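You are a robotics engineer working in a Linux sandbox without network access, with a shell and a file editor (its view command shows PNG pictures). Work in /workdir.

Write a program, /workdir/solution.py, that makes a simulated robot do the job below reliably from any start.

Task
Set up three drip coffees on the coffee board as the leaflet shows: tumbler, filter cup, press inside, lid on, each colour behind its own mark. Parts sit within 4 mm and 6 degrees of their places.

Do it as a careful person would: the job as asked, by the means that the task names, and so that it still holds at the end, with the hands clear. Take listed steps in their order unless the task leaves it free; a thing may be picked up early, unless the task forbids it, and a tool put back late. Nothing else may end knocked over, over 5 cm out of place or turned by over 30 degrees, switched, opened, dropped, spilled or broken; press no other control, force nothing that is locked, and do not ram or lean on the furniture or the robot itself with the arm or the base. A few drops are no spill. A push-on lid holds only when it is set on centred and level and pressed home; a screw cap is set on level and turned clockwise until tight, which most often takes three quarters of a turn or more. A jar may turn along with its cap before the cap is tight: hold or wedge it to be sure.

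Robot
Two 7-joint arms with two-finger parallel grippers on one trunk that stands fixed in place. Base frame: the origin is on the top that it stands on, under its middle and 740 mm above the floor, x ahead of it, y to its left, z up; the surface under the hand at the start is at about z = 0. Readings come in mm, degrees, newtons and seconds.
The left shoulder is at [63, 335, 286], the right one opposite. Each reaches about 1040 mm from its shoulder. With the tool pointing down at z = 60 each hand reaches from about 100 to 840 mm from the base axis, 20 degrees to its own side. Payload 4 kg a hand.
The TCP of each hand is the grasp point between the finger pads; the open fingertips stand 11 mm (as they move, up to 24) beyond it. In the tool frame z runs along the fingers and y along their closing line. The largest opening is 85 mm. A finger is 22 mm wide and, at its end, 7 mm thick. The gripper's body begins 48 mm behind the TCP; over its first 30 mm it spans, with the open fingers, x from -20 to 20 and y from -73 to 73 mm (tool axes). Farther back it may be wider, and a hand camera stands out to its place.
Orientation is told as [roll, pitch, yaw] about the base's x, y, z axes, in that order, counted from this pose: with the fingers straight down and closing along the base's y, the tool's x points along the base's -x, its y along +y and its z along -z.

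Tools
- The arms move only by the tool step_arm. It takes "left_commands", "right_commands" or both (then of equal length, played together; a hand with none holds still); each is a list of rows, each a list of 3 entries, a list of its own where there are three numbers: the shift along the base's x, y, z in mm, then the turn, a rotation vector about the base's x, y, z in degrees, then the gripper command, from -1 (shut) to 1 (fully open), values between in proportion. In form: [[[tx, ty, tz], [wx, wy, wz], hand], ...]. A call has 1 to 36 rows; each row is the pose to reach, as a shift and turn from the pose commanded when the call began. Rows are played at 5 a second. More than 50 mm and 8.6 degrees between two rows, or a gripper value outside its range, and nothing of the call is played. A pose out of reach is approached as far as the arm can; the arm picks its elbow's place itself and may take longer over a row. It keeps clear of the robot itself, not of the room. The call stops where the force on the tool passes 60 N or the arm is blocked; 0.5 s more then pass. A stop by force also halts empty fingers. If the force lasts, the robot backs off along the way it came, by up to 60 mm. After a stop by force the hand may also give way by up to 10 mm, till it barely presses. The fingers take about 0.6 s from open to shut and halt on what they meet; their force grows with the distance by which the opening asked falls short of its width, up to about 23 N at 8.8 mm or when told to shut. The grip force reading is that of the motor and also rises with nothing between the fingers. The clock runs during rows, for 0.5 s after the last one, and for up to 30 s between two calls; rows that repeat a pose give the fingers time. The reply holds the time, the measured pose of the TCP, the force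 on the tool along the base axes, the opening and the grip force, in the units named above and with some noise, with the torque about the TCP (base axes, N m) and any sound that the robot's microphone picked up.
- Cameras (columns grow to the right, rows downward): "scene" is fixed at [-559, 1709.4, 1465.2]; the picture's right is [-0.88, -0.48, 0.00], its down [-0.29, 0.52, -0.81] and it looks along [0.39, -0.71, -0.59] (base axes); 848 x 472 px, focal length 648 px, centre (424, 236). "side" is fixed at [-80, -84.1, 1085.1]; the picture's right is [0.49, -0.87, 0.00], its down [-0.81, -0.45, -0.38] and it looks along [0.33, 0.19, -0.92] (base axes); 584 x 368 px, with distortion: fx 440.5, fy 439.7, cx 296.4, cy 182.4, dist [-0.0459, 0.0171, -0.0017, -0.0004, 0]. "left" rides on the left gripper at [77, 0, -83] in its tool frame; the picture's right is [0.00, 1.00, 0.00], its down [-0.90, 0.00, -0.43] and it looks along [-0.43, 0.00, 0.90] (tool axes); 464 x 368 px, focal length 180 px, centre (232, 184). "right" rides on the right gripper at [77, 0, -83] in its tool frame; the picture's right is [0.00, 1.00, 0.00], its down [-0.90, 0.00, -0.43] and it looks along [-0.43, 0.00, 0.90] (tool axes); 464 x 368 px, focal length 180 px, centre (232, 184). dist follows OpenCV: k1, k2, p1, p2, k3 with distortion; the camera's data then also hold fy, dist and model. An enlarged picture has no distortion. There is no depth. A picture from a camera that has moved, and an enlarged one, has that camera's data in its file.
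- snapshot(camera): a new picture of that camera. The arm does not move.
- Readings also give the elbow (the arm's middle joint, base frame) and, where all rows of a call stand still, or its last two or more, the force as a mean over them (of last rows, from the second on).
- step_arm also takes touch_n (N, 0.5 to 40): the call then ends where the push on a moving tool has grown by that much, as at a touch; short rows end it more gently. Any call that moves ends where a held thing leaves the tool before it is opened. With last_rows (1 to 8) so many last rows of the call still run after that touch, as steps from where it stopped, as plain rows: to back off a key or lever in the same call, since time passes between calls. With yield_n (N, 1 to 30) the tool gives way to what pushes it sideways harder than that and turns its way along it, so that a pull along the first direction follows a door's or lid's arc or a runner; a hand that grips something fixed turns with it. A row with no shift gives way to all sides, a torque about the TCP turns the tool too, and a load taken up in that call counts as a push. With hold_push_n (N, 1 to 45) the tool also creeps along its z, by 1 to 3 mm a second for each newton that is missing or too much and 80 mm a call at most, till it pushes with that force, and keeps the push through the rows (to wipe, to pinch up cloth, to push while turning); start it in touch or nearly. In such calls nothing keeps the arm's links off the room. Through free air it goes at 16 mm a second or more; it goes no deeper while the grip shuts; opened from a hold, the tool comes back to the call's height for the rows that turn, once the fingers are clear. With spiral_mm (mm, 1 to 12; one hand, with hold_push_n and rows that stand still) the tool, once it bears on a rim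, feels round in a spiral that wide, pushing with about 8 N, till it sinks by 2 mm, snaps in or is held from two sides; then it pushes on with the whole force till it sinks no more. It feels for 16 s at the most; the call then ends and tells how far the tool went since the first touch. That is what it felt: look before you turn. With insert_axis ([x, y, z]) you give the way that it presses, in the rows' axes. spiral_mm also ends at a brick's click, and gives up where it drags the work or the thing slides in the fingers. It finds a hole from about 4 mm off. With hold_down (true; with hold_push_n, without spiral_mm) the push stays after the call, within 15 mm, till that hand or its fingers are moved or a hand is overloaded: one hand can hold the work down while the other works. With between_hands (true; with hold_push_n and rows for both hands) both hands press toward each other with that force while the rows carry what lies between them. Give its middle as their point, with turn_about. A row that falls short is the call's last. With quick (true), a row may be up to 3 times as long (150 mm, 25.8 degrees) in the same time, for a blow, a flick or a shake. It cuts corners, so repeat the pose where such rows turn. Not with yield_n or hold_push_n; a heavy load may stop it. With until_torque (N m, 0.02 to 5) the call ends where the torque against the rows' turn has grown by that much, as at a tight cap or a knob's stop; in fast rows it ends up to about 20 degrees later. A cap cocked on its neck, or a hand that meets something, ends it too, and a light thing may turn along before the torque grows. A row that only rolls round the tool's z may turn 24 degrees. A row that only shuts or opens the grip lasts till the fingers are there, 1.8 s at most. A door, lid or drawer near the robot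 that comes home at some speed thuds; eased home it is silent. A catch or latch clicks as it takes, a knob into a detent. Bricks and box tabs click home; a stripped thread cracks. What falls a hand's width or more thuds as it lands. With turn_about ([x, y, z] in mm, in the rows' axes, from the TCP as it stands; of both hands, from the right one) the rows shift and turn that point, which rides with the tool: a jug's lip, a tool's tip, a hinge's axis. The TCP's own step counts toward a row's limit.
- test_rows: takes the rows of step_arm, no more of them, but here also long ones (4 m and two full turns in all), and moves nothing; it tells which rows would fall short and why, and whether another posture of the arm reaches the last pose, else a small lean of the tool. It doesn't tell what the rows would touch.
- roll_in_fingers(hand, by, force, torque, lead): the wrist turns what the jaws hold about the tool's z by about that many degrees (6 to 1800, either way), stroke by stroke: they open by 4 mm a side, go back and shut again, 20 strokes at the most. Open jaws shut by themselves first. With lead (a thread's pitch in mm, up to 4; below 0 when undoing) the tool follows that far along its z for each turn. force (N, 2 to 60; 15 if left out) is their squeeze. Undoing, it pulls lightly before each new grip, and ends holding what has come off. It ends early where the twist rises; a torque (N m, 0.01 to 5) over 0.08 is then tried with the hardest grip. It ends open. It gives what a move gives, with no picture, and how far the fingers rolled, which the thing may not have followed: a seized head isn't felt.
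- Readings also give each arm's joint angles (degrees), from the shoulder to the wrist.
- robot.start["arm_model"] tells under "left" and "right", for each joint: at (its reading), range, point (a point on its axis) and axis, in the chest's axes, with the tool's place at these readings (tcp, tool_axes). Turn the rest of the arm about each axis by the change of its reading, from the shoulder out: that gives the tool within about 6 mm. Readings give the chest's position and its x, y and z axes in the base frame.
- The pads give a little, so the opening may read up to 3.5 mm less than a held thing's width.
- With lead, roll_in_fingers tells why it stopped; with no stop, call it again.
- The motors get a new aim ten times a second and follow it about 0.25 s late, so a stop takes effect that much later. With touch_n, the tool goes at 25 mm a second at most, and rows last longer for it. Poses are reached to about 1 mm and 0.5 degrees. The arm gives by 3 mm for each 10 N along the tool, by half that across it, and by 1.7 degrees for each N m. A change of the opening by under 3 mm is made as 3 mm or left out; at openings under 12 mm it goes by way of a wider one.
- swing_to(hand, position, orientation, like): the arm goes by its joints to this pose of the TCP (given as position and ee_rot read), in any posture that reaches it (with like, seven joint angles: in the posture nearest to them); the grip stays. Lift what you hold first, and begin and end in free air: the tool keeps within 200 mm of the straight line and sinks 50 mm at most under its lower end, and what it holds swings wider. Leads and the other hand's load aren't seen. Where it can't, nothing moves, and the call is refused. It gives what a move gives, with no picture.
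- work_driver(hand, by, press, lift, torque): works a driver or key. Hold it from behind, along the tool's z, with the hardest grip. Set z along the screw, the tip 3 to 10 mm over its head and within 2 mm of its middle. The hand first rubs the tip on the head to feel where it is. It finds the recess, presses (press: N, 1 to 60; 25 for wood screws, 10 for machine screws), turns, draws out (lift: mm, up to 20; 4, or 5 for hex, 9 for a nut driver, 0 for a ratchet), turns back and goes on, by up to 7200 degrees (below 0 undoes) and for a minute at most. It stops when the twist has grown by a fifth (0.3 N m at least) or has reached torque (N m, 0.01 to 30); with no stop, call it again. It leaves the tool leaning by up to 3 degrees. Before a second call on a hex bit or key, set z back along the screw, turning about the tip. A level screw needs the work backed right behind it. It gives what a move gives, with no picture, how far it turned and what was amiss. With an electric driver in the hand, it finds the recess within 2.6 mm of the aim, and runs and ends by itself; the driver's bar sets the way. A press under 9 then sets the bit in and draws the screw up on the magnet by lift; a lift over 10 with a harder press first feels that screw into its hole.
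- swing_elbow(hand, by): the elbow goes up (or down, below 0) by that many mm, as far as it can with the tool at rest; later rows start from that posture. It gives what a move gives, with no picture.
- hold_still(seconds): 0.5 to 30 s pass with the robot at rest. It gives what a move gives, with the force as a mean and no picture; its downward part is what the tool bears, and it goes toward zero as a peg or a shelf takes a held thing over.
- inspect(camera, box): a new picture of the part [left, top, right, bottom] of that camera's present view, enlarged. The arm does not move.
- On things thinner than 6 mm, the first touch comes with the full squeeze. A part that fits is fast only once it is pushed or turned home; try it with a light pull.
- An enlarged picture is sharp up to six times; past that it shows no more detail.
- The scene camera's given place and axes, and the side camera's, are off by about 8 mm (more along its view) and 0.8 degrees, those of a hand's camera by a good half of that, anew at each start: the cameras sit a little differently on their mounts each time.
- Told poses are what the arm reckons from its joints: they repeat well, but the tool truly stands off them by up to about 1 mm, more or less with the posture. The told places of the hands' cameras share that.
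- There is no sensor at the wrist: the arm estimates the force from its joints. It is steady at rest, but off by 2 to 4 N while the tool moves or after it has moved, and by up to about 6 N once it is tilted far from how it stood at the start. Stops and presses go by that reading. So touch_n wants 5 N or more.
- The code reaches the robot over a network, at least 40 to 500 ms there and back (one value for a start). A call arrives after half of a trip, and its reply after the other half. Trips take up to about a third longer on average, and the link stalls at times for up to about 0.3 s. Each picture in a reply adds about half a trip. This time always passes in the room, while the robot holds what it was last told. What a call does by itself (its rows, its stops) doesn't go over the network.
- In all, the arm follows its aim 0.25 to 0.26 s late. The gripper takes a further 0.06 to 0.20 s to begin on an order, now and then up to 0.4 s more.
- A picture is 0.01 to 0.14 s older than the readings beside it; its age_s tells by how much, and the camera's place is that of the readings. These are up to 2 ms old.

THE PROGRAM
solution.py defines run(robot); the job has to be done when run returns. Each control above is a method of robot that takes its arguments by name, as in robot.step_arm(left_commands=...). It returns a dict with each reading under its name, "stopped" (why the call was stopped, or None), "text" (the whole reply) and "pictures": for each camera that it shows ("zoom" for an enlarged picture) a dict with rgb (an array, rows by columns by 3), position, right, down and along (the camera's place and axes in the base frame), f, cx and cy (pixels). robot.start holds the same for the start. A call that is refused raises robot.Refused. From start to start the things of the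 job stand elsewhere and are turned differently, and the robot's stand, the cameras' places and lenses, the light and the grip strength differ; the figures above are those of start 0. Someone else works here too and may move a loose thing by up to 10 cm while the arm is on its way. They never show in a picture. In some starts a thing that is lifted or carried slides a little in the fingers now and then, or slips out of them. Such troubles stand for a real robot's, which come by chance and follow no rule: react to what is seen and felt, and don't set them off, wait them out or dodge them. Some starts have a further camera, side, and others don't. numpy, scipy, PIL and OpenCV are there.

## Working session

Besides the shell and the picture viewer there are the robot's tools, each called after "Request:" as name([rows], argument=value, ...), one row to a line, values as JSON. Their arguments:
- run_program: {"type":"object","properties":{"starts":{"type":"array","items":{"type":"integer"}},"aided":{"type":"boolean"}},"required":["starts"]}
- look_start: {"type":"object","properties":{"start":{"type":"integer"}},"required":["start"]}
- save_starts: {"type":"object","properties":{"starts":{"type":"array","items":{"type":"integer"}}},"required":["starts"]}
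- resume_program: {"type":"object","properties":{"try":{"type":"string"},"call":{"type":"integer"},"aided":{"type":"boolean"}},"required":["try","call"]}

Start 0 reads:
time_s: 0.0
left_position: [472.4, 432.6, 343.8]
left_ee_rot: [-0.1, -0.1, 0.0]
left_wrist_force: [0.0, 0.0, 0.0]
left_moment: [0.0, 0.0, 0.0]
left_opening: 85.1
left_grasp_force: 0.2
left_joint angles: [29.8, 23.5, 67.0, 83.1, -21.7, 87.4, -143.7]
left_elbow: [215.0, 252.0, 668.9]
right_position: [368.2, -78.2, 336.8]
right_ee_rot: [0.0, 0.0, 0.0]
right_wrist_force: [0.0, 0.0, 0.0]
right_moment: [0.0, 0.0, 0.0]
right_opening: 85.1
right_grasp_force: 0.1
right_joint angles: [26.8, 12.8, -15.7, 86.9, 3.5, 80.8, 137.3]
right_elbow: [145.0, -294.1, 696.0]
chest position: [-0.1, -0.1, 285.8]
chest axes: [[1.0, 0.0004, 0.0], [-0.0004, 1.0, 0.0], [0.0, 0.0, 1.0]]
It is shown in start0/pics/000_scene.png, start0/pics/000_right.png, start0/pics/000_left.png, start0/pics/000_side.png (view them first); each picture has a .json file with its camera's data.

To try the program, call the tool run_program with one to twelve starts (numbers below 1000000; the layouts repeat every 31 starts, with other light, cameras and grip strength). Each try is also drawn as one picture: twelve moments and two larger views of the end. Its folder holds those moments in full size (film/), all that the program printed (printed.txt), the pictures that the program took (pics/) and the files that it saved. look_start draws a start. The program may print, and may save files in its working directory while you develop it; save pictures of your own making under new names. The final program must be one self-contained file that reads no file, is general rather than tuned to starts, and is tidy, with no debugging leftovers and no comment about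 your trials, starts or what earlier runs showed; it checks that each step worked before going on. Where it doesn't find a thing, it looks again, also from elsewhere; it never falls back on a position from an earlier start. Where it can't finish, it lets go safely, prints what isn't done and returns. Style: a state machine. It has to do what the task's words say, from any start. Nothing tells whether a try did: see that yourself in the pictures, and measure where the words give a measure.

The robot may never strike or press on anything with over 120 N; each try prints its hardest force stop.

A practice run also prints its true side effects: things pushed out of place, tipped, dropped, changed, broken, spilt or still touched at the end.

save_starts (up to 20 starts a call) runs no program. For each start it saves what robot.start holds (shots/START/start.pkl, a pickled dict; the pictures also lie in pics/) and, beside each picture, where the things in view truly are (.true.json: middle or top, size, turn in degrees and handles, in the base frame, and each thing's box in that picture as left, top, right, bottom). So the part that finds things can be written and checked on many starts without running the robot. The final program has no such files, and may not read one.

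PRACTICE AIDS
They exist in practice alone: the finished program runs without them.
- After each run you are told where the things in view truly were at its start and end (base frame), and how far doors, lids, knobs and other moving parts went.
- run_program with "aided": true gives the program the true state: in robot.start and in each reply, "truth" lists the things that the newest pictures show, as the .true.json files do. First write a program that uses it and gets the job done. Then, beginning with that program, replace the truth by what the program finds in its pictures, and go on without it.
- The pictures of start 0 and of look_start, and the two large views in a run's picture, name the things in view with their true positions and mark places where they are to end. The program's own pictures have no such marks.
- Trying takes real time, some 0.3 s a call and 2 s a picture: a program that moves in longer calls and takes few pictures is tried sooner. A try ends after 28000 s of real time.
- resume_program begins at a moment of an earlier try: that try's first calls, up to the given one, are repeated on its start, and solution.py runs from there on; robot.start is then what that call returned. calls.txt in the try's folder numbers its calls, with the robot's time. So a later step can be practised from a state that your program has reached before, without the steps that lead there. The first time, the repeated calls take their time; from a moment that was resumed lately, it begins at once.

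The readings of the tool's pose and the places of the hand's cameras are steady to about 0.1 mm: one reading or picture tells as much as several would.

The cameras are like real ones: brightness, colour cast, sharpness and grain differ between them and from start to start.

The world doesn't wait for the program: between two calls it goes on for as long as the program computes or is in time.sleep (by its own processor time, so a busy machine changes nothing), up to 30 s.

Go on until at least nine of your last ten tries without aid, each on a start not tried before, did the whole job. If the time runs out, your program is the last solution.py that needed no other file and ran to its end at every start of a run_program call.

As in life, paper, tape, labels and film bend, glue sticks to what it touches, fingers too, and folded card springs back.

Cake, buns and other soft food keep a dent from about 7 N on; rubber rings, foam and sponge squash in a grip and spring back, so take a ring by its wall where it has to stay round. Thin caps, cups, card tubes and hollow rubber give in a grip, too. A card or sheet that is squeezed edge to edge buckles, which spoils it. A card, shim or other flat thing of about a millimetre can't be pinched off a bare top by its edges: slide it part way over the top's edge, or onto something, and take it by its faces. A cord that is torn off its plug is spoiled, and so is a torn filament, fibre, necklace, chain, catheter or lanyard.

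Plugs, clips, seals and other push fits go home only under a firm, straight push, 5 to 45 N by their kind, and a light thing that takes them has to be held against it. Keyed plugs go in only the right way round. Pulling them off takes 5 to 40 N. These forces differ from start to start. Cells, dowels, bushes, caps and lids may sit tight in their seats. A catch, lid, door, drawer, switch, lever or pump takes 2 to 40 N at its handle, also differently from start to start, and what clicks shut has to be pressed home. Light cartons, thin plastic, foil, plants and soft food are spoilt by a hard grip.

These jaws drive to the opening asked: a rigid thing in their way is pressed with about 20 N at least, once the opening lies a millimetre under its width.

```bash
cd /workdir; ls -laR . | head -50; cat start0/pics/*.json; nproc; free -g; python3 -c "import cv2, scipy, numpy; print(cv2.__version__, scipy.__version__, numpy.__version__)"
```

```text
.:
total 16
drwxr-xr-x  4 agent agent 4096 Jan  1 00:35 .
drwxr-xr-x 22 root  root  4096 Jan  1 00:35 ..
drwxr-xr-x  2 agent agent 4096 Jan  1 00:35 pics
drwxr-xr-x  3 agent agent 4096 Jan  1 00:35 start0

./pics:
total 8
drwxr-xr-x 2 agent agent 4096 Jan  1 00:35 .
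drwxr-xr-x 4 agent agent 4096 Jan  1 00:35 ..

./start0:
total 12
drwxr-xr-x 3 agent agent 4096 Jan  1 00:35 .
drwxr-xr-x 4 agent agent 4096 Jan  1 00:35 ..
drwxr-xr-x 2 agent agent 4096 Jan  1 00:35 pics

./start0/pics:
total 1484
drwxr-xr-x 2 agent agent   4096 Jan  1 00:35 .
drwxr-xr-x 3 agent agent   4096 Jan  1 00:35 ..
-rw-r--r-- 1 agent agent    193 Jan  1  1970 000_left.json
-rw-r--r-- 1 agent agent 215986 Jan  1  1970 000_left.png
-rw-r--r-- 1 agent agent    194 Jan  1  1970 000_right.json
-rw-r--r-- 1 agent agent 282644 Jan  1  1970 000_right.png
-rw-r--r-- 1 agent agent    199 Jan  1  1970 000_scene.json
-rw-r--r-- 1 agent agent 627256 Jan  1  1970 000_scene.png
-rw-r--r-- 1 agent agent    276 Jan  1  1970 000_side.json
-rw-r--r-- 1 agent agent 358638 Jan  1  1970 000_side.png
{"position": [395.7, 432.8, 426.8], "right": [0.0003, 1.0, -0.0017], "down": [0.9015, 0.0004, 0.4329], "along": [0.4329, -0.0016, -0.9015], "f": 179.5, "cx": 232.0, "cy": 184.0, "age_s": 0.019}{"position": [291.0, -78.6, 419.6], "right": [0.0009, 1.0, -0.0004], "down": [0.9026, -0.0007, 0.4305], "along": [0.4305, -0.0009, -0.9026], "f": 179.5, "cx": 232.0, "cy": 184.0, "age_s": 0.041}{"position": [-559.0, 1709.4, 1465.2], "right": [-0.8752, -0.4837, 0.0], "down": [-0.2853, 0.5162, -0.8075], "along": [0.3906, -0.7068, -0.5898], "f": 648.4, "cx": 424.0, "cy": 236.0, "age_s": 0.042}{"position": [-80.0, -84.1, 1085.1], "right": [0.4875, -0.8731, 0.0], "down": [-0.8074, -0.4508, -0.3807], "along": [0.3324, 0.1856, -0.9247], "f": 440.5, "cx": 296.4, "cy": 182.4, "fy": 439.7, "dist": [-0.0459, 0.0171, -0.0017, -0.0004, 0], "model": "radial", "age_s": 0.042}2
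               total        used        free      shared  buff/cache   available
Mem:               3           0           3           0           0           3
Swap:              0           0           0
4.12.0 1.16.1 2.3.5
```

View /workdir/start0/pics/000_scene.png

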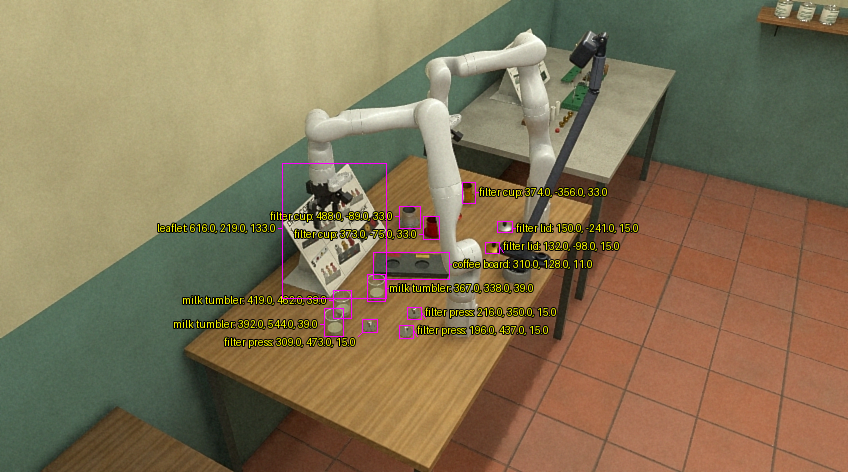

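View /workdir/start0/pics/000_right.png

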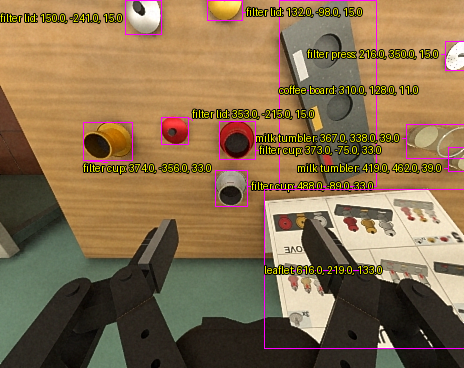

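View /workdir/start0/pics/000_left.png

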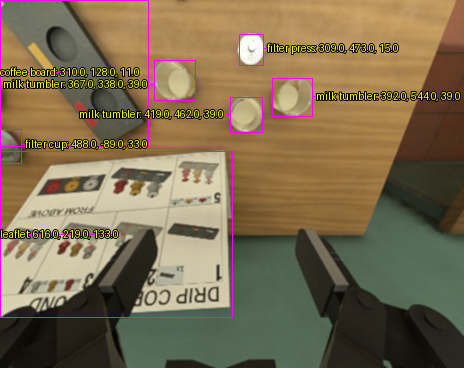

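View /workdir/start0/pics/000_side.png

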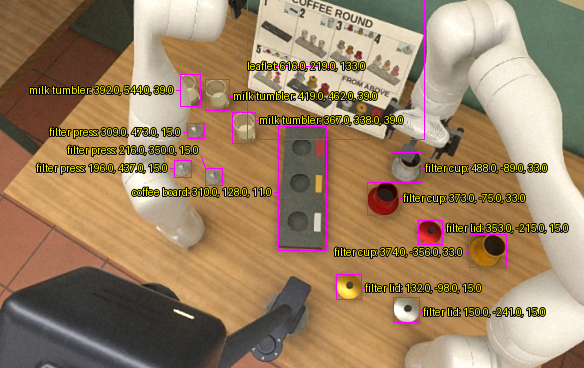

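Request:
save_starts(starts=[0,1,2,3,4,5,6,7,8,9,10,11,12,13,14,15,16,17,18,19])

```text
shots/0: start.pkl, pics/000_scene.true.json, pics/000_right.true.json, pics/000_left.true.json, pics/000_side.true.json
shots/1: start.pkl, pics/000_scene.true.json, pics/000_right.true.json, pics/000_left.true.json, pics/000_side.true.json
shots/2: start.pkl, pics/000_scene.true.json, pics/000_right.true.json, pics/000_left.true.json, pics/000_side.true.json
shots/3: start.pkl, pics/000_scene.true.json, pics/000_right.true.json, pics/000_left.true.json, pics/000_side.true.json
shots/4: start.pkl, pics/000_scene.true.json, pics/000_right.true.json, pics/000_left.true.json, pics/000_side.true.json
shots/5: start.pkl, pics/000_scene.true.json, pics/000_right.true.json, pics/000_left.true.json, pics/000_side.true.json
shots/6: start.pkl, pics/000_scene.true.json, pics/000_right.true.json, pics/000_left.true.json, pics/000_side.true.json
shots/7: start.pkl, pics/000_scene.true.json, pics/000_right.true.json, pics/000_left.true.json, pics/000_side.true.json
shots/8: start.pkl, pics/000_scene.true.json, pics/000_right.true.json, pics/000_left.true.json, pics/000_side.true.json
shots/9: start.pkl, pics/000_scene.true.json, pics/000_right.true.json, pics/000_left.true.json, pics/000_side.true.json
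shots/10: start.pkl, pics/000_scene.true.json, pics/000_right.true.json, pics/000_left.true.json, pics/000_side.true.json
shots/11: start.pkl, pics/000_scene.true.json, pics/000_right.true.json, pics/000_left.true.json, pics/000_side.true.json
shots/12: start.pkl, pics/000_scene.true.json, pics/000_right.true.json, pics/000_left.true.json, pics/000_side.true.json
shots/13: start.pkl, pics/000_scene.true.json, pics/000_right.true.json, pics/000_left.true.json, pics/000_side.true.json
shots/14: start.pkl, pics/000_scene.true.json, pics/000_right.true.json, pics/000_left.true.json, pics/000_side.true.json
shots/15: start.pkl, pics/000_scene.true.json, pics/000_right.true.json, pics/000_left.true.json, pics/000_side.true.json
shots/16: start.pkl, pics/000_scene.true.json, pics/000_right.true.json, pics/000_left.true.json, pics/000_side.true.json
shots/17: start.pkl, pics/000_scene.true.json, pics/000_right.true.json, pics/000_left.true.json, pics/000_side.true.json
shots/18: start.pkl, pics/000_scene.true.json, pics/000_right.true.json, pics/000_left.true.json, pics/000_side.true.json
shots/19: start.pkl, pics/000_scene.true.json, pics/000_right.true.json, pics/000_left.true.json, pics/000_side.true.json
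```

```bash
cd /workdir; ls shots/0 shots/0/pics; cat shots/0/pics/000_scene.true.json; echo; python3 -c "
import pickle
d=pickle.load(open('shots/0/start.pkl','rb'))
for k,v in d.items():
    if k=='pictures':
        for c,p in v.items(): print(c,{a:(b.shape if a=='rgb' else b) for a,b in p.items()})
    else: print(k,repr(v))
"
```

```text
shots/0:
pics
start.pkl

shots/0/pics:
000_left.json
000_left.png
000_left.true.json
000_right.json
000_right.png
000_right.true.json
000_scene.json
000_scene.png
000_scene.true.json
000_side.json
000_side.png
000_side.true.json
{"time_s": 0.0, "things": [{"name": "coffee board", "centre": [310.0, 128.0, 11.0], "size": [340.0, 110.0, 22.0], "yaw": 26.0, "tilt": 0, "foot_top_z": [0.0, 22.0], "box": [373, 252, 449, 279]}, {"name": "milk tumbler", "centre": [367.0, 338.0, 39.0], "size": [58.0, 58.0, 78.0], "yaw": -62.0, "tilt": 0, "foot_top_z": [0.0, 78.0], "box": [367, 274, 385, 301]}, {"name": "filter cup", "centre": [488.0, -89.0, 33.0], "size": [81.0, 81.0, 66.0], "yaw": -57.0, "tilt": 0, "foot_top_z": [0.0, 66.0], "box": [399, 206, 420, 228]}, {"name": "filter press", "centre": [216.0, 350.0, 15.0], "size": [47.0, 47.0, 29.0], "yaw": 29.0, "tilt": 0, "foot_top_z": [0.0, 29.0], "box": [407, 307, 421, 319]}, {"name": "filter lid", "centre": [150.0, -241.0, 15.0], "size": [60.0, 60.0, 30.0], "yaw": -82.0, "tilt": 0, "foot_top_z": [0.0, 30.0], "box": [497, 221, 512, 232]}, {"name": "milk tumbler", "centre": [419.0, 462.0, 39.0], "size": [58.0, 58.0, 78.0], "yaw": -80.0, "tilt": 0, "foot_top_z": [0.0, 78.0], "box": [333, 290, 351, 318]}, {"name": "filter cup", "centre": [374.0, -356.0, 33.0], "size": [81.0, 81.0, 66.0], "yaw": -68.0, "tilt": 0, "foot_top_z": [0.0, 66.0], "box": [462, 182, 475, 203]}, {"name": "filter press", "centre":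 [196.0, 437.0, 15.0], "size": [47.0, 47.0, 29.0], "yaw": -59.0, "tilt": 0, "foot_top_z": [0.0, 29.0], "box": [399, 325, 413, 338]}, {"name": "filter lid", "centre": [132.0, -98.0, 15.0], "size": [60.0, 60.0, 30.0], "yaw": -89.0, "tilt": 0, "foot_top_z": [0.0, 30.0], "box": [485, 242, 499, 253]}, {"name": "milk tumbler", "centre": [392.0, 544.0, 39.0], "size": [58.0, 58.0, 78.0], "yaw": -88.0, "tilt": 0, "foot_top_z": [0.0, 78.0], "box": [324, 308, 343, 336]}, {"name": "filter cup", "centre": [373.0, -75.0, 33.0], "size": [81.0, 81.0, 66.0], "yaw": -93.0, "tilt": 0, "foot_top_z": [0.0, 66.0], "box": [423, 216, 439, 239]}, {"name": "filter press", "centre": [309.0, 473.0, 15.0], "size": [47.0, 47.0, 29.0], "yaw": -84.0, "tilt": 0, "foot_top_z": [0.0, 29.0], "box": [362, 319, 377, 332]}, {"name": "filter lid", "centre": [353.0, -215.0, 15.0], "size": [60.0, 60.0, 30.0], "yaw": -81.0, "tilt": 0, "foot_top_z": [0.0, 30.0]}, {"name": "leaflet", "centre": [616.0, 219.0, 133.0], "size": [420.0, 193.0, 265.0], "yaw": -85.0, "tilt": 0, "foot_top_z": [0.0, 265.0], "box": [282, 163, 386, 298]}]}
stopped None
text 'time_s: 0.0\nleft_position: [472.4, 432.6, 343.8]\nleft_ee_rot: [-0.1, -0.1, 0.0]\nleft_wrist_force: [0.0, 0.0, 0.0]\nleft_moment: [0.0, 0.0, 0.0]\nleft_opening: 85.1\nleft_grasp_force: 0.2\nleft_joint angles: [29.8, 23.5, 67.0, 83.1, -21.7, 87.4, -143.7]\nleft_elbow: [215.0, 252.0, 668.9]\nright_position: [368.2, -78.2, 336.8]\nright_ee_rot: [0.0, 0.0, 0.0]\nright_wrist_force: [0.0, 0.0, 0.0]\nright_moment: [0.0, 0.0, 0.0]\nright_opening: 85.1\nright_grasp_force: 0.1\nright_joint angles: [26.8, 12.8, -15.7, 86.9, 3.5, 80.8, 137.3]\nright_elbow: [145.0, -294.1, 696.0]\nchest position: [-0.1, -0.1, 285.8]\nchest axes: [[1.0, 0.0004, 0.0], [-0.0004, 1.0, 0.0], [0.0, 0.0, 1.0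]]'
time_s 0.0
left_position [472.4, 432.6, 343.8]
left_ee_rot [-0.1, -0.1, 0.0]
left_wrist_force [0.0, 0.0, 0.0]
left_moment [0.0, 0.0, 0.0]
left_opening 85.1
left_grasp_force 0.2
left_joint angles [29.8, 23.5, 67.0, 83.1, -21.7, 87.4, -143.7]
left_elbow [215.0, 252.0, 668.9]
right_position [368.2, -78.2, 336.8]
right_ee_rot [0.0, 0.0, 0.0]
right_wrist_force [0.0, 0.0, 0.0]
right_moment [0.0, 0.0, 0.0]
right_opening 85.1
right_grasp_force 0.1
right_joint angles [26.8, 12.8, -15.7, 86.9, 3.5, 80.8, 137.3]
right_elbow [145.0, -294.1, 696.0]
chest position [-0.1, -0.1, 285.8]
chest axes [[1.0, 0.0004, 0.0], [-0.0004, 1.0, 0.0], [0.0, 0.0, 1.0]]
scene {'position': array([-559. , 1709.4, 1465.2]), 'right': array([-0.8752, -0.4837,  0.    ]), 'down': array([-0.2853,  0.5162, -0.8075]), 'along': array([ 0.3906, -0.7068, -0.5898]), 'f': 648.4, 'cx': 424.0, 'cy': 236.0, 'age_s': 0.042, 'rgb': (472, 848, 3)}
right {'position': array([291. , -78.6, 419.6]), 'right': array([ 9.e-04,  1.e+00, -4.e-04]), 'down': array([ 9.026e-01, -7.000e-04,  4.305e-01]), 'along': array([ 4.305e-01, -9.000e-04, -9.026e-01]), 'f': 179.5, 'cx': 232.0, 'cy': 184.0, 'age_s': 0.041, 'rgb': (368, 464, 3)}
left {'position': array([395.7, 432.8, 426.8]), 'right': array([ 3.0e-04,  1.0e+00, -1.7e-03]), 'down': array([9.015e-01, 4.000e-04, 4.329e-01]), 'along': array([ 0.4329, -0.0016, -0.9015]), 'f': 179.5, 'cx': 232.0, 'cy': 184.0, 'age_s': 0.019, 'rgb': (368, 464, 3)}
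side {'position': array([ -80. ,  -84.1, 1085.1]), 'right': array([ 0.4875, -0.8731,  0.    ]), 'down': array([-0.8074, -0.4508, -0.3807]), 'along': array([ 0.3324,  0.1856, -0.9247]), 'f': 440.5, 'cx': 296.4, 'cy': 182.4, 'fy': 439.7, 'dist': array([-0.0459,  0.0171, -0.0017, -0.0004,  0.    ]), 'model': 'radial', 'age_s': 0.042, 'rgb': (368, 584, 3)}
arm_model {'left': {'at': [29.81, 23.52, 66.97, 83.06, -21.71, 87.38, -143.69], 'range': [[-175.0, 175.0], [-126.0, 126.0], [-175.0, 175.0], [2.0, 145.0], [-175.0, 175.0], [-117.0, 117.0], [-175.0, 175.0]], 'point': [[60.0, 330.0, -128.3], [62.7, 334.7, 0.0], [138.7, 298.5, 192.9], [215.0, 251.9, 383.5], [386.2, 370.4, 371.9], [471.5, 432.9, 367.2], [472.1, 432.6, 199.8]], 'axis': [[0.0, 0.0, -1.0], [0.4971, 0.8677, 0.0], [0.3463, -0.1984, 0.9169], [-0.5377, 0.7589, 0.3673], [0.8049, 0.5917, -0.0442], [-0.5924, 0.8057, -0.0024], [0.0026, -0.0011, -1.0]], 'slides': [False, False, False, False, False, False, False], 'tcp': [472.4, 432.4, 57.7], 'tool_axes': [[-1.0, -0.0003, -0.0026], [-0.0003, 1.0, -0.0011], [0.0026, -0.0011, -1.0]]}, 'right': {'at': [26.78, 12.85, -15.69, 86.9, 3.51, 80.75, 137.32], 'range': [[-175.0, 175.0], [-126.0, 126.0], [-175.0, 175.0], [2.0, 145.0], [-175.0, 175.0], [-117.0, 117.0], [-175.0, 175.0]], 'point': [[60.0, -330.0, -128.3], [62.4, -334.8, 0.0], [107.0, -319.4, 205.2], [144.5, -293.6, 410.6], [291.5, -149.5, 377.5], [368.3, -78.5, 360.4], [368.2, -78.4, 193.0]], 'axis': [[0.0, 0.0, 1.0], [-0.4506, 0.8927, 0.0], [-0.1985, -0.1002, -0.975], [-0.6692, 0.7406, 0.0601], [-0.7258, -0.6689, 0.161], [-0.6777, 0.7353, -0.0002], [0.0, 0.0003, 1.0]], 'slides': [False, False, False, False, False, False, False], 'tcp': [368.2, -78.5, 50.9], 'tool_axes': [[-1.0, 0.0003, 0.0], [0.0003, 1.0, -0.0003], [0.0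, -0.0003, -1.0]]}}
```

```bash
cd /workdir; cat > tbl.py <<'E'
import json,glob,pickle,sys
for s in range(int(sys.argv[1]),int(sys.argv[2])):
    T={}
    for f in glob.glob(f'shots/{s}/pics/*.true.json'):
        for t in json.load(open(f))['things']:
            T[(t['name'],tuple(t['centre']))]=t
    d=pickle.load(open(f'shots/{s}/start.pkl','rb'))
    print('==',s,list(d['pictures']),d['left_position'],d['left_ee_rot'],d['right_position'],d['right_ee_rot'],d['chest position'])
    names=sorted(set(k[0] for k in T))
    for n in names:
        L=[t for k,t in T.items() if k[0]==n]
        print('  ',n,L[0]['size'],[ (int(t['centre'][0]),int(t['centre'][1]),int(t['yaw'])) for t in L], L[0]['foot_top_z'])
E
python3 tbl.py 0 20
```

```text
== 0 ['scene', 'right', 'left', 'side'] [472.4, 432.6, 343.8] [-0.1, -0.1, 0.0] [368.2, -78.2, 336.8] [0.0, 0.0, 0.0] [-0.1, -0.1, 285.8]
   coffee board [340.0, 110.0, 22.0] [(310, 128, 26)] [0.0, 22.0]
   filter cup [81.0, 81.0, 66.0] [(488, -89, -57), (374, -356, -68), (373, -75, -93)] [0.0, 66.0]
   filter lid [60.0, 60.0, 30.0] [(150, -241, -82), (132, -98, -89), (353, -215, -81)] [0.0, 30.0]
   filter press [47.0, 47.0, 29.0] [(216, 350, 29), (196, 437, -59), (309, 473, -84)] [0.0, 29.0]
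   leaflet [420.0, 193.0, 265.0] [(616, 219, -85)] [0.0, 265.0]
   milk tumbler [58.0, 58.0, 78.0] [(367, 338, -62), (419, 462, -80), (392, 544, -88)] [0.0, 78.0]
== 1 ['scene', 'right', 'left', 'side'] [418.8, 190.7, 335.9] [0.0, 0.0, 0.0] [424.8, -176.5, 317.3] [-0.1, -0.1, 0.0] [-0.0, -0.1, 285.7]
   coffee board [340.0, 110.0, 22.0] [(261, 3, -17)] [0.0, 22.0]
   filter cup [81.0, 81.0, 66.0] [(506, -185, -52), (240, -483, -94), (375, -196, -82)] [0.0, 66.0]
   filter lid [60.0, 60.0, 30.0] [(168, -272, -96), (222, -167, 108), (352, -335, -106)] [0.0, 30.0]
   filter press [47.0, 47.0, 29.0] [(244, 269, -105), (274, 363, -80), (268, 464, -87)] [0.0, 29.0]
   leaflet [420.0, 193.0, 265.0] [(587, 117, -86)] [0.0, 265.0]
   milk tumbler [58.0, 58.0, 78.0] [(354, 206, 70), (411, 338, -71), (451, 466, -99)] [0.0, 78.0]
== 2 ['scene', 'right', 'left', 'side'] [424.6, 177.0, 308.3] [0.0, 0.0, 0.0] [509.1, -188.9, 242.4] [0.0, 0.0, 0.1] [-0.1, 0.1, 285.9]
   coffee board [340.0, 110.0, 22.0] [(227, 50, -128)] [0.0, 22.0]
   filter cup [81.0, 81.0, 66.0] [(462, -304, -103), (435, -464, -87), (403, -192, -99)] [0.0, 66.0]
   filter lid [60.0, 60.0, 30.0] [(171, -262, -86), (141, -174, -113), (304, -314, -95)] [0.0, 30.0]
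   filter press [47.0, 47.0, 29.0] [(199, 312, -100), (284, 314, -114), (141, 437, -120)] [0.0, 29.0]
   leaflet [420.0, 193.0, 265.0] [(631, 42, -91)] [0.0, 265.0]
   milk tumbler [58.0, 58.0, 78.0] [(383, 266, -177), (471, 291, -115), (404, 480, -115)] [0.0, 78.0]
== 3 ['scene', 'right', 'left', 'side'] [438.7, 138.1, 284.5] [0.0, 0.0, 0.1] [496.2, -222.7, 268.3] [0.0, 0.0, -0.1] [0.1, 0.1, 285.8]
   coffee board [340.0, 110.0, 22.0] [(257, -9, -10)] [0.0, 22.0]
   filter cup [81.0, 81.0, 66.0] [(440, -317, -76), (363, -467, -90), (366, -176, 6)] [0.0, 66.0]
   filter lid [60.0, 60.0, 30.0] [(155, -265, -116), (230, -153, -121), (329, -290, -126)] [0.0, 30.0]
   filter press [47.0, 47.0, 29.0] [(147, 257, -109), (186, 399, -63), (233, 312, -57)] [0.0, 29.0]
   leaflet [420.0, 193.0, 265.0] [(597, 57, -100)] [0.0, 265.0]
   milk tumbler [58.0, 58.0, 78.0] [(259, 177, -80), (391, 310, -98), (411, 449, -114)] [0.0, 78.0]
== 4 ['scene', 'right', 'left', 'side'] [422.3, 181.5, 337.8] [0.0, 0.0, 0.0] [429.5, -164.6, 267.1] [0.0, 0.0, 0.0] [-0.0, 0.0, 285.9]
   coffee board [340.0, 110.0, 22.0] [(176, 33, -88)] [0.0, 22.0]
   filter cup [81.0, 81.0, 66.0] [(418, -310, -94), (384, -411, 179), (322, -97, -93)] [0.0, 66.0]
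   filter lid [60.0, 60.0, 30.0] [(262, -419, -103), (89, -202, -111), (304, -226, -61)] [0.0, 30.0]
   filter press [47.0, 47.0, 29.0] [(242, 256, -105), (209, 334, 91), (190, 492, -105)] [0.0, 29.0]
   leaflet [420.0, 193.0, 265.0] [(536, 72, -100)] [0.0, 265.0]
   milk tumbler [58.0, 58.0, 78.0] [(350, 254, -118), (342, 356, -59), (348, 463, -58)] [0.0, 78.0]
== 5 ['scene', 'right', 'left', 'side'] [446.7, 480.6, 304.4] [-0.1, 0.0, 0.0] [375.7, -22.8, 338.8] [0.0, 0.0, 0.1] [-0.0, 0.1, 285.8]
   coffee board [340.0, 110.0, 22.0] [(223, 164, 168)] [0.0, 22.0]
   filter cup [81.0, 81.0, 66.0] [(386, -225, -84), (420, -344, -96), (431, -25, -68)] [0.0, 66.0]
   filter lid [60.0, 60.0, 30.0] [(140, -199, -105), (153, -78, -15), (271, -86, -81)] [0.0, 30.0]
   filter press [47.0, 47.0, 29.0] [(303, 356, -74), (245, 447, -27), (196, 571, -105)] [0.0, 29.0]
   leaflet [420.0, 193.0, 265.0] [(600, 63, -91)] [0.0, 265.0]
   milk tumbler [58.0, 58.0, 78.0] [(454, 341, -73), (477, 445, -81), (358, 576, -54)] [0.0, 78.0]
== 6 ['scene', 'right', 'left', 'side'] [454.1, 73.5, 350.0] [-0.1, -0.1, 0.0] [492.5, -357.9, 295.4] [0.0, -0.1, 0.1] [0.0, 0.0, 285.8]
   coffee board [340.0, 110.0, 22.0] [(233, -23, -140)] [0.0, 22.0]
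   filter cup [81.0, 81.0, 66.0] [(408, -370, -75), (411, -512, -91), (359, -262, -94)] [0.0, 66.0]
   filter lid [60.0, 60.0, 30.0] [(170, -453, -75), (180, -239, -98), (189, -359, -124)] [0.0, 30.0]
   filter press [47.0, 47.0, 29.0] [(199, 186, -96), (226, 296, -104), (213, 448, -66)] [0.0, 29.0]
   leaflet [420.0, 193.0, 265.0] [(580, -23, -90)] [0.0, 265.0]
   milk tumbler [58.0, 58.0, 78.0] [(364, 212, -126), (374, 314, -93), (499, 324, 1)] [0.0, 78.0]
== 7 ['scene', 'right', 'left', 'side'] [494.8, 224.3, 251.7] [-0.1, 0.0, 0.1] [483.8, -248.1, 263.4] [0.0, -0.1, 0.0] [0.1, 0.2, 285.8]
   coffee board [340.0, 110.0, 22.0] [(275, 27, -152)] [0.0, 22.0]
   filter cup [81.0, 81.0, 66.0] [(422, -324, -84), (407, -454, -81), (380, -168, -95)] [0.0, 66.0]
   filter lid [60.0, 60.0, 30.0] [(186, -384, -103), (233, -169, -79), (332, -315, -91)] [0.0, 30.0]
   filter press [47.0, 47.0, 29.0] [(171, 204, -75), (262, 279, -94), (334, 433, -82)] [0.0, 29.0]
   leaflet [420.0, 193.0, 265.0] [(623, 66, -89)] [0.0, 265.0]
   milk tumbler [58.0, 58.0, 78.0] [(345, 208, -87), (353, 346, -101), (408, 482, -88)] [0.0, 78.0]
== 8 ['scene', 'right', 'left', 'side'] [460.6, 287.6, 250.8] [-0.1, 0.0, 0.2] [372.5, -55.1, 299.2] [0.0, 0.0, 0.0] [-0.0, 0.1, 285.8]
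   coffee board [340.0, 110.0, 22.0] [(283, 108, 12)] [0.0, 22.0]
   filter cup [81.0, 81.0, 66.0] [(450, -217, -92), (266, -392, -60), (361, -111, -87)] [0.0, 66.0]
   filter lid [60.0, 60.0, 30.0] [(144, -201, -87), (160, -56, 60), (321, -209, -65)] [0.0, 30.0]
   filter press [47.0, 47.0, 29.0] [(150, 255, -89), (293, 362, -58), (223, 558, -103)] [0.0, 29.0]
   leaflet [420.0, 193.0, 265.0] [(630, 116, -86)] [0.0, 265.0]
   milk tumbler [58.0, 58.0, 78.0] [(420, 259, -122), (480, 442, -95), (383, 549, -60)] [0.0, 78.0]
== 9 ['scene', 'right', 'left', 'side'] [174.5, 650.4, 323.8] [0.0, 0.0, 0.0] [375.0, 31.2, 293.9] [0.0, 0.0, 0.0] [0.1, 0.1, 285.8]
   coffee board [340.0, 110.0, 22.0] [(252, 170, -4)] [0.0, 22.0]
   filter cup [81.0, 81.0, 66.0] [(452, -199, -7), (379, -348, -106), (321, 31, -117)] [0.0, 66.0]
   filter lid [60.0, 60.0, 30.0] [(235, -308, -110), (131, 28, -60), (146, -68, -79)] [0.0, 30.0]
   filter press [47.0, 47.0, 29.0] [(250, 378, 54), (141, 424, -62), (251, 543, -75)] [0.0, 29.0]
   leaflet [420.0, 193.0, 265.0] [(556, 113, -89)] [0.0, 265.0]
   milk tumbler [58.0, 58.0, 78.0] [(348, 331, -95), (399, 460, -119), (418, 560, -65)] [0.0, 78.0]
== 10 ['scene', 'right', 'left', 'side'] [475.4, 408.2, 259.5] [0.0, 0.0, 0.0] [457.9, -39.4, 248.7] [0.1, 0.0, 0.0] [0.0, -0.1, 285.6]
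   coffee board [340.0, 110.0, 22.0] [(275, 147, -79)] [0.0, 22.0]
   filter cup [81.0, 81.0, 66.0] [(374, -204, -96), (401, -356, -79), (452, -32, -71)] [0.0, 66.0]
   filter lid [60.0, 60.0, 30.0] [(199, -335, -116), (113, -96, 38), (145, -201, -25)] [0.0, 30.0]
   filter press [47.0, 47.0, 29.0] [(284, 385, -86), (186, 463, -76), (222, 595, -129)] [0.0, 29.0]
   leaflet [420.0, 193.0, 265.0] [(637, 60, -91)] [0.0, 265.0]
   milk tumbler [58.0, 58.0, 78.0] [(435, 373, -54), (444, 475, -89), (353, 531, 120)] [0.0, 78.0]
== 11 ['scene', 'right', 'left', 'side'] [407.2, 620.6, 281.6] [0.0, 0.0, 0.0] [376.2, 11.4, 334.7] [0.0, 0.0, 0.0] [-0.1, 0.1, 285.8]
   coffee board [340.0, 110.0, 22.0] [(177, 163, 178)] [0.0, 22.0]
   filter cup [81.0, 81.0, 66.0] [(372, -121, -94), (417, -242, -75), (376, 9, -99)] [0.0, 66.0]
   filter lid [60.0, 60.0, 30.0] [(182, -88, -89), (190, 21, -100), (261, -123, -88)] [0.0, 30.0]
   filter press [47.0, 47.0, 29.0] [(174, 396, -63), (146, 585, -57), (259, 551, -61)] [0.0, 29.0]
   leaflet [420.0, 193.0, 265.0] [(568, 223, -98)] [0.0, 265.0]
   milk tumbler [58.0, 58.0, 78.0] [(370, 418, -35), (363, 546, 68), (310, 707, -113)] [0.0, 78.0]
== 12 ['scene', 'right', 'left', 'side'] [447.7, 387.1, 286.7] [0.0, 0.0, -0.1] [373.3, -46.1, 312.0] [0.0, -0.1, 0.0] [0.1, -0.1, 285.8]
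   coffee board [340.0, 110.0, 22.0] [(288, 160, 161)] [0.0, 22.0]
   filter cup [81.0, 81.0, 66.0] [(366, -276, -90), (471, -278, -91), (401, -75, -114)] [0.0, 66.0]
   filter lid [60.0, 60.0, 30.0] [(213, -384, -86), (275, -151, -90), (169, -222, -62)] [0.0, 30.0]
   filter press [47.0, 47.0, 29.0] [(173, 334, -170), (265, 340, -81), (155, 464, -116)] [0.0, 29.0]
   leaflet [420.0, 193.0, 265.0] [(595, 11, -92)] [0.0, 265.0]
   milk tumbler [58.0, 58.0, 78.0] [(360, 316, -78), (352, 404, -76), (479, 450, -66)] [0.0, 78.0]
== 13 ['scene', 'right', 'left', 'side'] [543.5, -1.0, 291.4] [-0.1, 0.0, 0.1] [461.1, -493.8, 297.5] [0.0, -0.1, 0.0] [-0.1, -0.1, 285.9]
   coffee board [340.0, 110.0, 22.0] [(214, -90, -87)] [0.0, 22.0]
   filter cup [81.0, 81.0, 66.0] [(483, -387, -101), (439, -526, -76), (357, -284, -84)] [0.0, 66.0]
   filter lid [60.0, 60.0, 30.0] [(138, -492, -82), (181, -340, -79), (384, -411, -89)] [0.0, 30.0]
   filter press [47.0, 47.0, 29.0] [(202, 134, 156), (206, 272, -90), (262, 358, -79)] [0.0, 29.0]
   leaflet [420.0, 193.0, 265.0] [(528, 1, -87)] [0.0, 265.0]
   milk tumbler [58.0, 58.0, 78.0] [(330, 38, 4), (359, 252, -110), (439, 350, -70)] [0.0, 78.0]
== 14 ['scene', 'right', 'left', 'side'] [435.3, 148.2, 291.2] [0.0, 0.1, 0.0] [439.2, -136.1, 351.1] [0.0, 0.0, 0.0] [-0.1, 0.0, 285.8]
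   coffee board [340.0, 110.0, 22.0] [(256, 5, 18)] [0.0, 22.0]
   filter cup [81.0, 81.0, 66.0] [(508, -270, -92), (374, -316, -102), (395, -185, -90)] [0.0, 66.0]
   filter lid [60.0, 60.0, 30.0] [(155, -414, -73), (162, -211, -61), (159, -320, -95)] [0.0, 30.0]
   filter press [47.0, 47.0, 29.0] [(157, 259, -83), (203, 358, -116), (200, 495, -108)] [0.0, 29.0]
   leaflet [420.0, 193.0, 265.0] [(593, 15, -83)] [0.0, 265.0]
   milk tumbler [58.0, 58.0, 78.0] [(274, 189, -115), (375, 323, -104), (484, 377, -92)] [0.0, 78.0]
== 15 ['scene', 'right', 'left', 'side'] [446.2, 112.4, 286.3] [0.0, 0.0, 0.1] [463.1, -284.6, 261.9] [0.0, -0.1, 0.0] [-0.0, -0.0, 285.9]
   coffee board [340.0, 110.0, 22.0] [(246, -3, 165)] [0.0, 22.0]
   filter cup [81.0, 81.0, 66.0] [(441, -371, -99), (381, -524, -102), (389, -226, -131)] [0.0, 66.0]
   filter lid [60.0, 60.0, 30.0] [(222, -455, -107), (188, -160, -55), (266, -273, -50)] [0.0, 30.0]
   filter press [47.0, 47.0, 29.0] [(285, 210, 17), (147, 267, -170), (221, 382, -98)] [0.0, 29.0]
   leaflet [420.0, 193.0, 265.0] [(605, -30, -92)] [0.0, 265.0]
   milk tumbler [58.0, 58.0, 78.0] [(446, 149, -82), (381, 272, -36), (481, 290, -118)] [0.0, 78.0]
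== 16 ['scene', 'right', 'left', 'side'] [440.8, 131.1, 313.4] [0.0, 0.0, 0.0] [489.9, -235.0, 248.1] [0.0, -0.1, 0.0] [0.0, -0.2, 285.8]
   coffee board [340.0, 110.0, 22.0] [(243, 19, -170)] [0.0, 22.0]
   filter cup [81.0, 81.0, 66.0] [(442, -304, -105), (349, -453, -93), (424, -171, -83)] [0.0, 66.0]
   filter lid [60.0, 60.0, 30.0] [(158, -323, 93), (202, -158, -89), (288, -337, -62)] [0.0, 30.0]
   filter press [47.0, 47.0, 29.0] [(289, 253, -89), (167, 265, -90), (289, 430, -111)] [0.0, 29.0]
   leaflet [420.0, 193.0, 265.0] [(586, 127, -85)] [0.0, 265.0]
   milk tumbler [58.0, 58.0, 78.0] [(384, 181, -52), (381, 305, -119), (373, 458, -123)] [0.0, 78.0]
== 17 ['scene', 'right', 'left', 'side'] [535.2, 94.0, 250.6] [-0.1, 0.0, 0.2] [366.6, -277.9, 343.2] [0.0, -0.1, 0.0] [0.0, 0.1, 285.9]
   coffee board [340.0, 110.0, 22.0] [(222, -52, -81)] [0.0, 22.0]
   filter cup [81.0, 81.0, 66.0] [(357, -426, -92), (489, -497, -119), (436, -297, -84)] [0.0, 66.0]
   filter lid [60.0, 60.0, 30.0] [(150, -409, -68), (287, -292, -148), (255, -432, -92)] [0.0, 30.0]
   filter press [47.0, 47.0, 29.0] [(183, 201, -92), (298, 263, -90), (232, 364, -45)] [0.0, 29.0]
   leaflet [420.0, 193.0, 265.0] [(554, -14, -92)] [0.0, 265.0]
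   milk tumbler [58.0, 58.0, 78.0] [(383, 123, -21), (437, 259, -76), (357, 390, -114)] [0.0, 78.0]
== 18 ['scene', 'right', 'left', 'side'] [489.4, 392.2, 316.6] [0.0, 0.0, 0.0] [374.6, -30.4, 337.4] [-0.1, 0.1, 0.0] [-0.0, 0.2, 285.8]
   coffee board [340.0, 110.0, 22.0] [(303, 155, -90)] [0.0, 22.0]
   filter cup [81.0, 81.0, 66.0] [(460, -208, -113), (356, -349, 0), (377, -88, -89)] [0.0, 66.0]
   filter lid [60.0, 60.0, 30.0] [(181, -305, -98), (140, -81, -121), (265, -195, -124)] [0.0, 30.0]
   filter press [47.0, 47.0, 29.0] [(183, 262, 93), (194, 410, -116), (191, 548, -107)] [0.0, 29.0]
   leaflet [420.0, 193.0, 265.0] [(575, 159, -77)] [0.0, 265.0]
   milk tumbler [58.0, 58.0, 78.0] [(370, 370, -90), (364, 457, 91), (361, 556, -130)] [0.0, 78.0]
== 19 ['scene', 'right', 'left', 'side'] [439.7, 132.0, 318.1] [0.0, 0.1, 0.0] [474.8, -264.6, 274.9] [0.1, 0.0, 0.0] [-0.3, -0.0, 285.7]
   coffee board [340.0, 110.0, 22.0] [(253, -14, -160)] [0.0, 22.0]
   filter cup [81.0, 81.0, 66.0] [(483, -301, -75), (376, -451, -60), (468, -184, -86)] [0.0, 66.0]
   filter lid [60.0, 60.0, 30.0] [(359, -302, -81), (258, -190, 86), (264, -348, -109)] [0.0, 30.0]
   filter press [47.0, 47.0, 29.0] [(361, 162, -116), (192, 381, -92), (287, 407, -127)] [0.0, 29.0]
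   leaflet [420.0, 193.0, 265.0] [(635, -7, -91)] [0.0, 265.0]
   milk tumbler [58.0, 58.0, 78.0] [(448, 249, -74), (431, 352, -75), (477, 451, -62)] [0.0, 78.0]
```

Request:
save_starts(starts=[20,21,22,23,24,25,26,27,28,29,30])

```text
shots/20: start.pkl, pics/000_scene.true.json, pics/000_right.true.json, pics/000_left.true.json, pics/000_side.true.json
shots/21: start.pkl, pics/000_scene.true.json, pics/000_right.true.json, pics/000_left.true.json, pics/000_side.true.json
shots/22: start.pkl, pics/000_scene.true.json, pics/000_right.true.json, pics/000_left.true.json, pics/000_side.true.json
shots/23: start.pkl, pics/000_scene.true.json, pics/000_right.true.json, pics/000_left.true.json, pics/000_side.true.json
shots/24: start.pkl, pics/000_scene.true.json, pics/000_right.true.json, pics/000_left.true.json, pics/000_side.true.json
shots/25: start.pkl, pics/000_scene.true.json, pics/000_right.true.json, pics/000_left.true.json, pics/000_side.true.json
shots/26: start.pkl, pics/000_scene.true.json, pics/000_right.true.json, pics/000_left.true.json, pics/000_side.true.json
shots/27: start.pkl, pics/000_scene.true.json, pics/000_right.true.json, pics/000_left.true.json, pics/000_side.true.json
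shots/28: start.pkl, pics/000_scene.true.json, pics/000_right.true.json, pics/000_left.true.json, pics/000_side.true.json
shots/29: start.pkl, pics/000_scene.true.json, pics/000_right.true.json, pics/000_left.true.json, pics/000_side.true.json
shots/30: start.pkl, pics/000_scene.true.json, pics/000_right.true.json, pics/000_left.true.json, pics/000_side.true.json
```

```bash
cd /workdir; python3 tbl.py 20 31; mkdir -p v; python3 - <<'E'
import pickle,cv2,numpy as np
ims=[]
for s in range(12):
    d=pickle.load(open(f'shots/{s}/start.pkl','rb'))
    ims.append(d['pictures']['side']['rgb'])
M=np.vstack([np.hstack(ims[i*3:i*3+3]) for i in range(4)])
cv2.imwrite('v/a.png',M[...,::-1])
E
```

```text
== 20 ['scene', 'right', 'left', 'side'] [543.3, -22.1, 308.6] [0.0, -0.1, 0.0] [414.6, -627.8, 270.2] [0.0, 0.0, 0.0] [0.1, -0.1, 285.8]
   coffee board [340.0, 110.0, 22.0] [(208, -166, -98)] [0.0, 22.0]
   filter cup [81.0, 81.0, 66.0] [(482, -453, -109), (279, -685, -103), (395, -285, -84)] [0.0, 66.0]
   filter lid [60.0, 60.0, 30.0] [(124, -585, -117), (295, -405, -114), (342, -510, -56)] [0.0, 30.0]
   filter press [47.0, 47.0, 29.0] [(312, 78, -74), (213, 101, -122), (148, 217, -50)] [0.0, 29.0]
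   leaflet [420.0, 193.0, 265.0] [(620, -47, -85)] [0.0, 265.0]
   milk tumbler [58.0, 58.0, 78.0] [(348, -18, 86), (414, 166, -69), (447, 253, -90)] [0.0, 78.0]
== 21 ['scene', 'right', 'left', 'side'] [434.2, 151.1, 324.1] [0.0, 0.0, 0.0] [420.8, -185.3, 317.4] [0.1, -0.1, 0.0] [-0.1, -0.1, 285.8]
   coffee board [340.0, 110.0, 22.0] [(277, 14, -26)] [0.0, 22.0]
   filter cup [81.0, 81.0, 66.0] [(394, -312, -99), (374, -419, -95), (363, -188, -100)] [0.0, 66.0]
   filter lid [60.0, 60.0, 30.0] [(242, -411, 4), (207, -164, -105), (228, -297, -83)] [0.0, 30.0]
   filter press [47.0, 47.0, 29.0] [(193, 216, 57), (195, 375, -105), (285, 349, -105)] [0.0, 29.0]
   leaflet [420.0, 193.0, 265.0] [(581, -54, -88)] [0.0, 265.0]
   milk tumbler [58.0, 58.0, 78.0] [(387, 207, -93), (449, 321, -61), (441, 451, -91)] [0.0, 78.0]
== 22 ['scene', 'right', 'left', 'side'] [373.6, -45.6, 282.9] [-0.1, 0.0, 0.0] [462.4, -514.4, 314.5] [0.0, -0.1, 0.0] [0.2, -0.1, 285.7]
   coffee board [340.0, 110.0, 22.0] [(342, -252, 61)] [0.0, 22.0]
   filter cup [81.0, 81.0, 66.0] [(699, -384, 20), (830, -469, 143), (574, -271, -58)] [0.0, 66.0]
   filter lid [60.0, 60.0, 30.0] [(682, -558, -13), (440, -399, -73), (534, -493, -29)] [0.0, 30.0]
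   filter press [47.0, 47.0, 29.0] [(140, -98, -30), (201, -29, -14), (144, 58, -44)] [0.0, 29.0]
   leaflet [420.0, 193.0, 265.0] [(610, -55, -42)] [0.0, 265.0]
   milk tumbler [58.0, 58.0, 78.0] [(333, -16, -24), (257, 148, -47), (134, 201, 27)] [0.0, 78.0]
== 23 ['scene', 'right', 'left', 'side'] [409.7, 474.9, 346.4] [0.0, 0.0, 0.0] [374.3, 43.0, 311.9] [0.0, -0.1, 0.0] [0.1, -0.0, 285.9]
   coffee board [340.0, 110.0, 22.0] [(260, 130, -90)] [0.0, 22.0]
   filter cup [81.0, 81.0, 66.0] [(498, -182, -126), (361, -333, -70), (441, -46, -75)] [0.0, 66.0]
   filter lid [60.0, 60.0, 30.0] [(215, -329, -78), (286, -107, 165), (136, -68, -108)] [0.0, 30.0]
   filter press [47.0, 47.0, 29.0] [(237, 360, 153), (216, 457, -120), (261, 593, -108)] [0.0, 29.0]
   leaflet [420.0, 193.0, 265.0] [(566, 242, -85)] [0.0, 265.0]
   milk tumbler [58.0, 58.0, 78.0] [(379, 323, -79), (363, 427, 52), (349, 552, -90)] [0.0, 78.0]
== 24 ['scene', 'right', 'left', 'side'] [539.8, -62.4, 330.0] [0.0, 0.0, 0.0] [429.8, -591.9, 278.7] [0.0, 0.0, 0.0] [0.1, 0.0, 285.9]
   coffee board [340.0, 110.0, 22.0] [(261, -120, 34)] [0.0, 22.0]
   filter cup [81.0, 81.0, 66.0] [(467, -513, -96), (357, -661, -88), (373, -377, -71)] [0.0, 66.0]
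   filter lid [60.0, 60.0, 30.0] [(138, -471, -113), (219, -377, -67), (360, -484, -84)] [0.0, 30.0]
   filter press [47.0, 47.0, 29.0] [(164, 87, -76), (292, 118, -104), (161, 166, -52)] [0.0, 29.0]
   leaflet [420.0, 193.0, 265.0] [(585, -217, -82)] [0.0, 265.0]
   milk tumbler [58.0, 58.0, 78.0] [(441, 76, -78), (373, 171, 11), (348, 256, 16)] [0.0, 78.0]
== 25 ['scene', 'right', 'left', 'side'] [432.6, 155.6, 284.7] [0.0, 0.0, 0.1] [520.7, -155.4, 244.3] [0.0, 0.0, 0.0] [0.1, -0.0, 285.7]
   coffee board [340.0, 110.0, 22.0] [(230, 42, -78)] [0.0, 22.0]
   filter cup [81.0, 81.0, 66.0] [(389, -334, -105), (281, -487, 20), (400, -178, -81)] [0.0, 66.0]
   filter lid [60.0, 60.0, 30.0] [(156, -423, -84), (302, -188, -94), (185, -288, -54)] [0.0, 30.0]
   filter press [47.0, 47.0, 29.0] [(181, 277, 54), (207, 369, -90), (249, 459, -69)] [0.0, 29.0]
   leaflet [420.0, 193.0, 265.0] [(589, -53, -97)] [0.0, 265.0]
   milk tumbler [58.0, 58.0, 78.0] [(435, 277, -64), (352, 352, -89), (405, 464, -148)] [0.0, 78.0]
== 26 ['scene', 'right', 'left', 'side'] [365.2, 88.9, 342.3] [0.1, -0.1, 0.0] [449.7, -304.1, 323.4] [0.1, 0.0, 0.0] [0.1, -0.1, 285.6]
   coffee board [340.0, 110.0, 22.0] [(231, -16, -92)] [0.0, 22.0]
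   filter cup [81.0, 81.0, 66.0] [(373, -358, -116), (412, -488, 129), (392, -201, -110)] [0.0, 66.0]
   filter lid [60.0, 60.0, 30.0] [(169, -428, -80), (262, -249, -81), (152, -291, -96)] [0.0, 30.0]
   filter press [47.0, 47.0, 29.0] [(219, 214, -111), (238, 310, -66), (235, 391, -68)] [0.0, 29.0]
   leaflet [420.0, 193.0, 265.0] [(545, 103, -94)] [0.0, 265.0]
   milk tumbler [58.0, 58.0, 78.0] [(355, 102, -136), (362, 202, -72), (451, 418, -85)] [0.0, 78.0]
== 27 ['scene', 'right', 'left', 'side'] [453.3, 76.4, 351.5] [0.0, 0.0, 0.0] [451.6, -301.6, 281.8] [0.0, 0.0, 0.1] [0.0, -0.1, 285.8]
   coffee board [340.0, 110.0, 22.0] [(286, -20, -19)] [0.0, 22.0]
   filter cup [81.0, 81.0, 66.0] [(364, -419, -72), (485, -507, -72), (366, -238, -99)] [0.0, 66.0]
   filter lid [60.0, 60.0, 30.0] [(135, -446, -59), (225, -281, -52), (235, -442, -70)] [0.0, 30.0]
   filter press [47.0, 47.0, 29.0] [(193, 130, 83), (338, 130, -180), (247, 342, -64)] [0.0, 29.0]
   leaflet [420.0, 193.0, 265.0] [(624, -72, -90)] [0.0, 265.0]
   milk tumbler [58.0, 58.0, 78.0] [(416, 161, -76), (389, 254, -104), (414, 386, -103)] [0.0, 78.0]
== 28 ['scene', 'right', 'left', 'side'] [475.5, 263.3, 250.5] [0.0, 0.0, 0.1] [496.4, -220.4, 242.2] [0.0, 0.0, 0.1] [-0.1, -0.1, 285.7]
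   coffee board [340.0, 110.0, 22.0] [(241, 89, 166)] [0.0, 22.0]
   filter cup [81.0, 81.0, 66.0] [(413, -306, -87), (395, -463, 166), (245, -68, -80)] [0.0, 66.0]
   filter lid [60.0, 60.0, 30.0] [(283, -429, -52), (343, -78, -79), (202, -261, -83)] [0.0, 30.0]
   filter press [47.0, 47.0, 29.0] [(165, 254, -96), (264, 292, 85), (223, 477, 4)] [0.0, 29.0]
   leaflet [420.0, 193.0, 265.0] [(591, -20, -86)] [0.0, 265.0]
   milk tumbler [58.0, 58.0, 78.0] [(435, 259, -72), (362, 360, -88), (485, 411, -69)] [0.0, 78.0]
== 29 ['scene', 'right', 'left', 'side'] [418.3, 191.3, 280.8] [0.0, 0.0, 0.0] [536.6, -246.0, 245.1] [0.0, 0.0, 0.0] [0.0, -0.0, 285.7]
   coffee board [340.0, 110.0, 22.0] [(282, 48, 64)] [0.0, 22.0]
   filter cup [81.0, 81.0, 66.0] [(372, -321, -89), (506, -422, -99), (426, -215, 173)] [0.0, 66.0]
   filter lid [60.0, 60.0, 30.0] [(236, -393, -55), (208, -197, 130), (313, -225, -72)] [0.0, 30.0]
   filter press [47.0, 47.0, 29.0] [(261, 273, -97), (227, 383, -100), (333, 485, -53)] [0.0, 29.0]
   leaflet [420.0, 193.0, 265.0] [(547, 91, -89)] [0.0, 265.0]
   milk tumbler [58.0, 58.0, 78.0] [(351, 283, -89), (384, 375, -95), (472, 421, -128)] [0.0, 78.0]
== 30 ['scene', 'right', 'left', 'side'] [534.7, 212.6, 252.2] [-0.2, -0.1, 0.2] [423.2, -180.8, 346.5] [0.0, -0.1, 0.1] [0.1, -0.0, 285.8]
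   coffee board [340.0, 110.0, 22.0] [(198, 0, -68)] [0.0, 22.0]
   filter cup [81.0, 81.0, 66.0] [(403, -359, -78), (415, -513, -79), (391, -139, 179)] [0.0, 66.0]
   filter lid [60.0, 60.0, 30.0] [(169, -409, -120), (179, -268, -95), (320, -254, -106)] [0.0, 30.0]
   filter press [47.0, 47.0, 29.0] [(218, 232, -88), (176, 326, -121), (232, 433, 128)] [0.0, 29.0]
   leaflet [420.0, 193.0, 265.0] [(580, -48, -95)] [0.0, 265.0]
   milk tumbler [58.0, 58.0, 78.0] [(382, 152, -89), (408, 313, -97), (436, 417, -164)] [0.0, 78.0]
```

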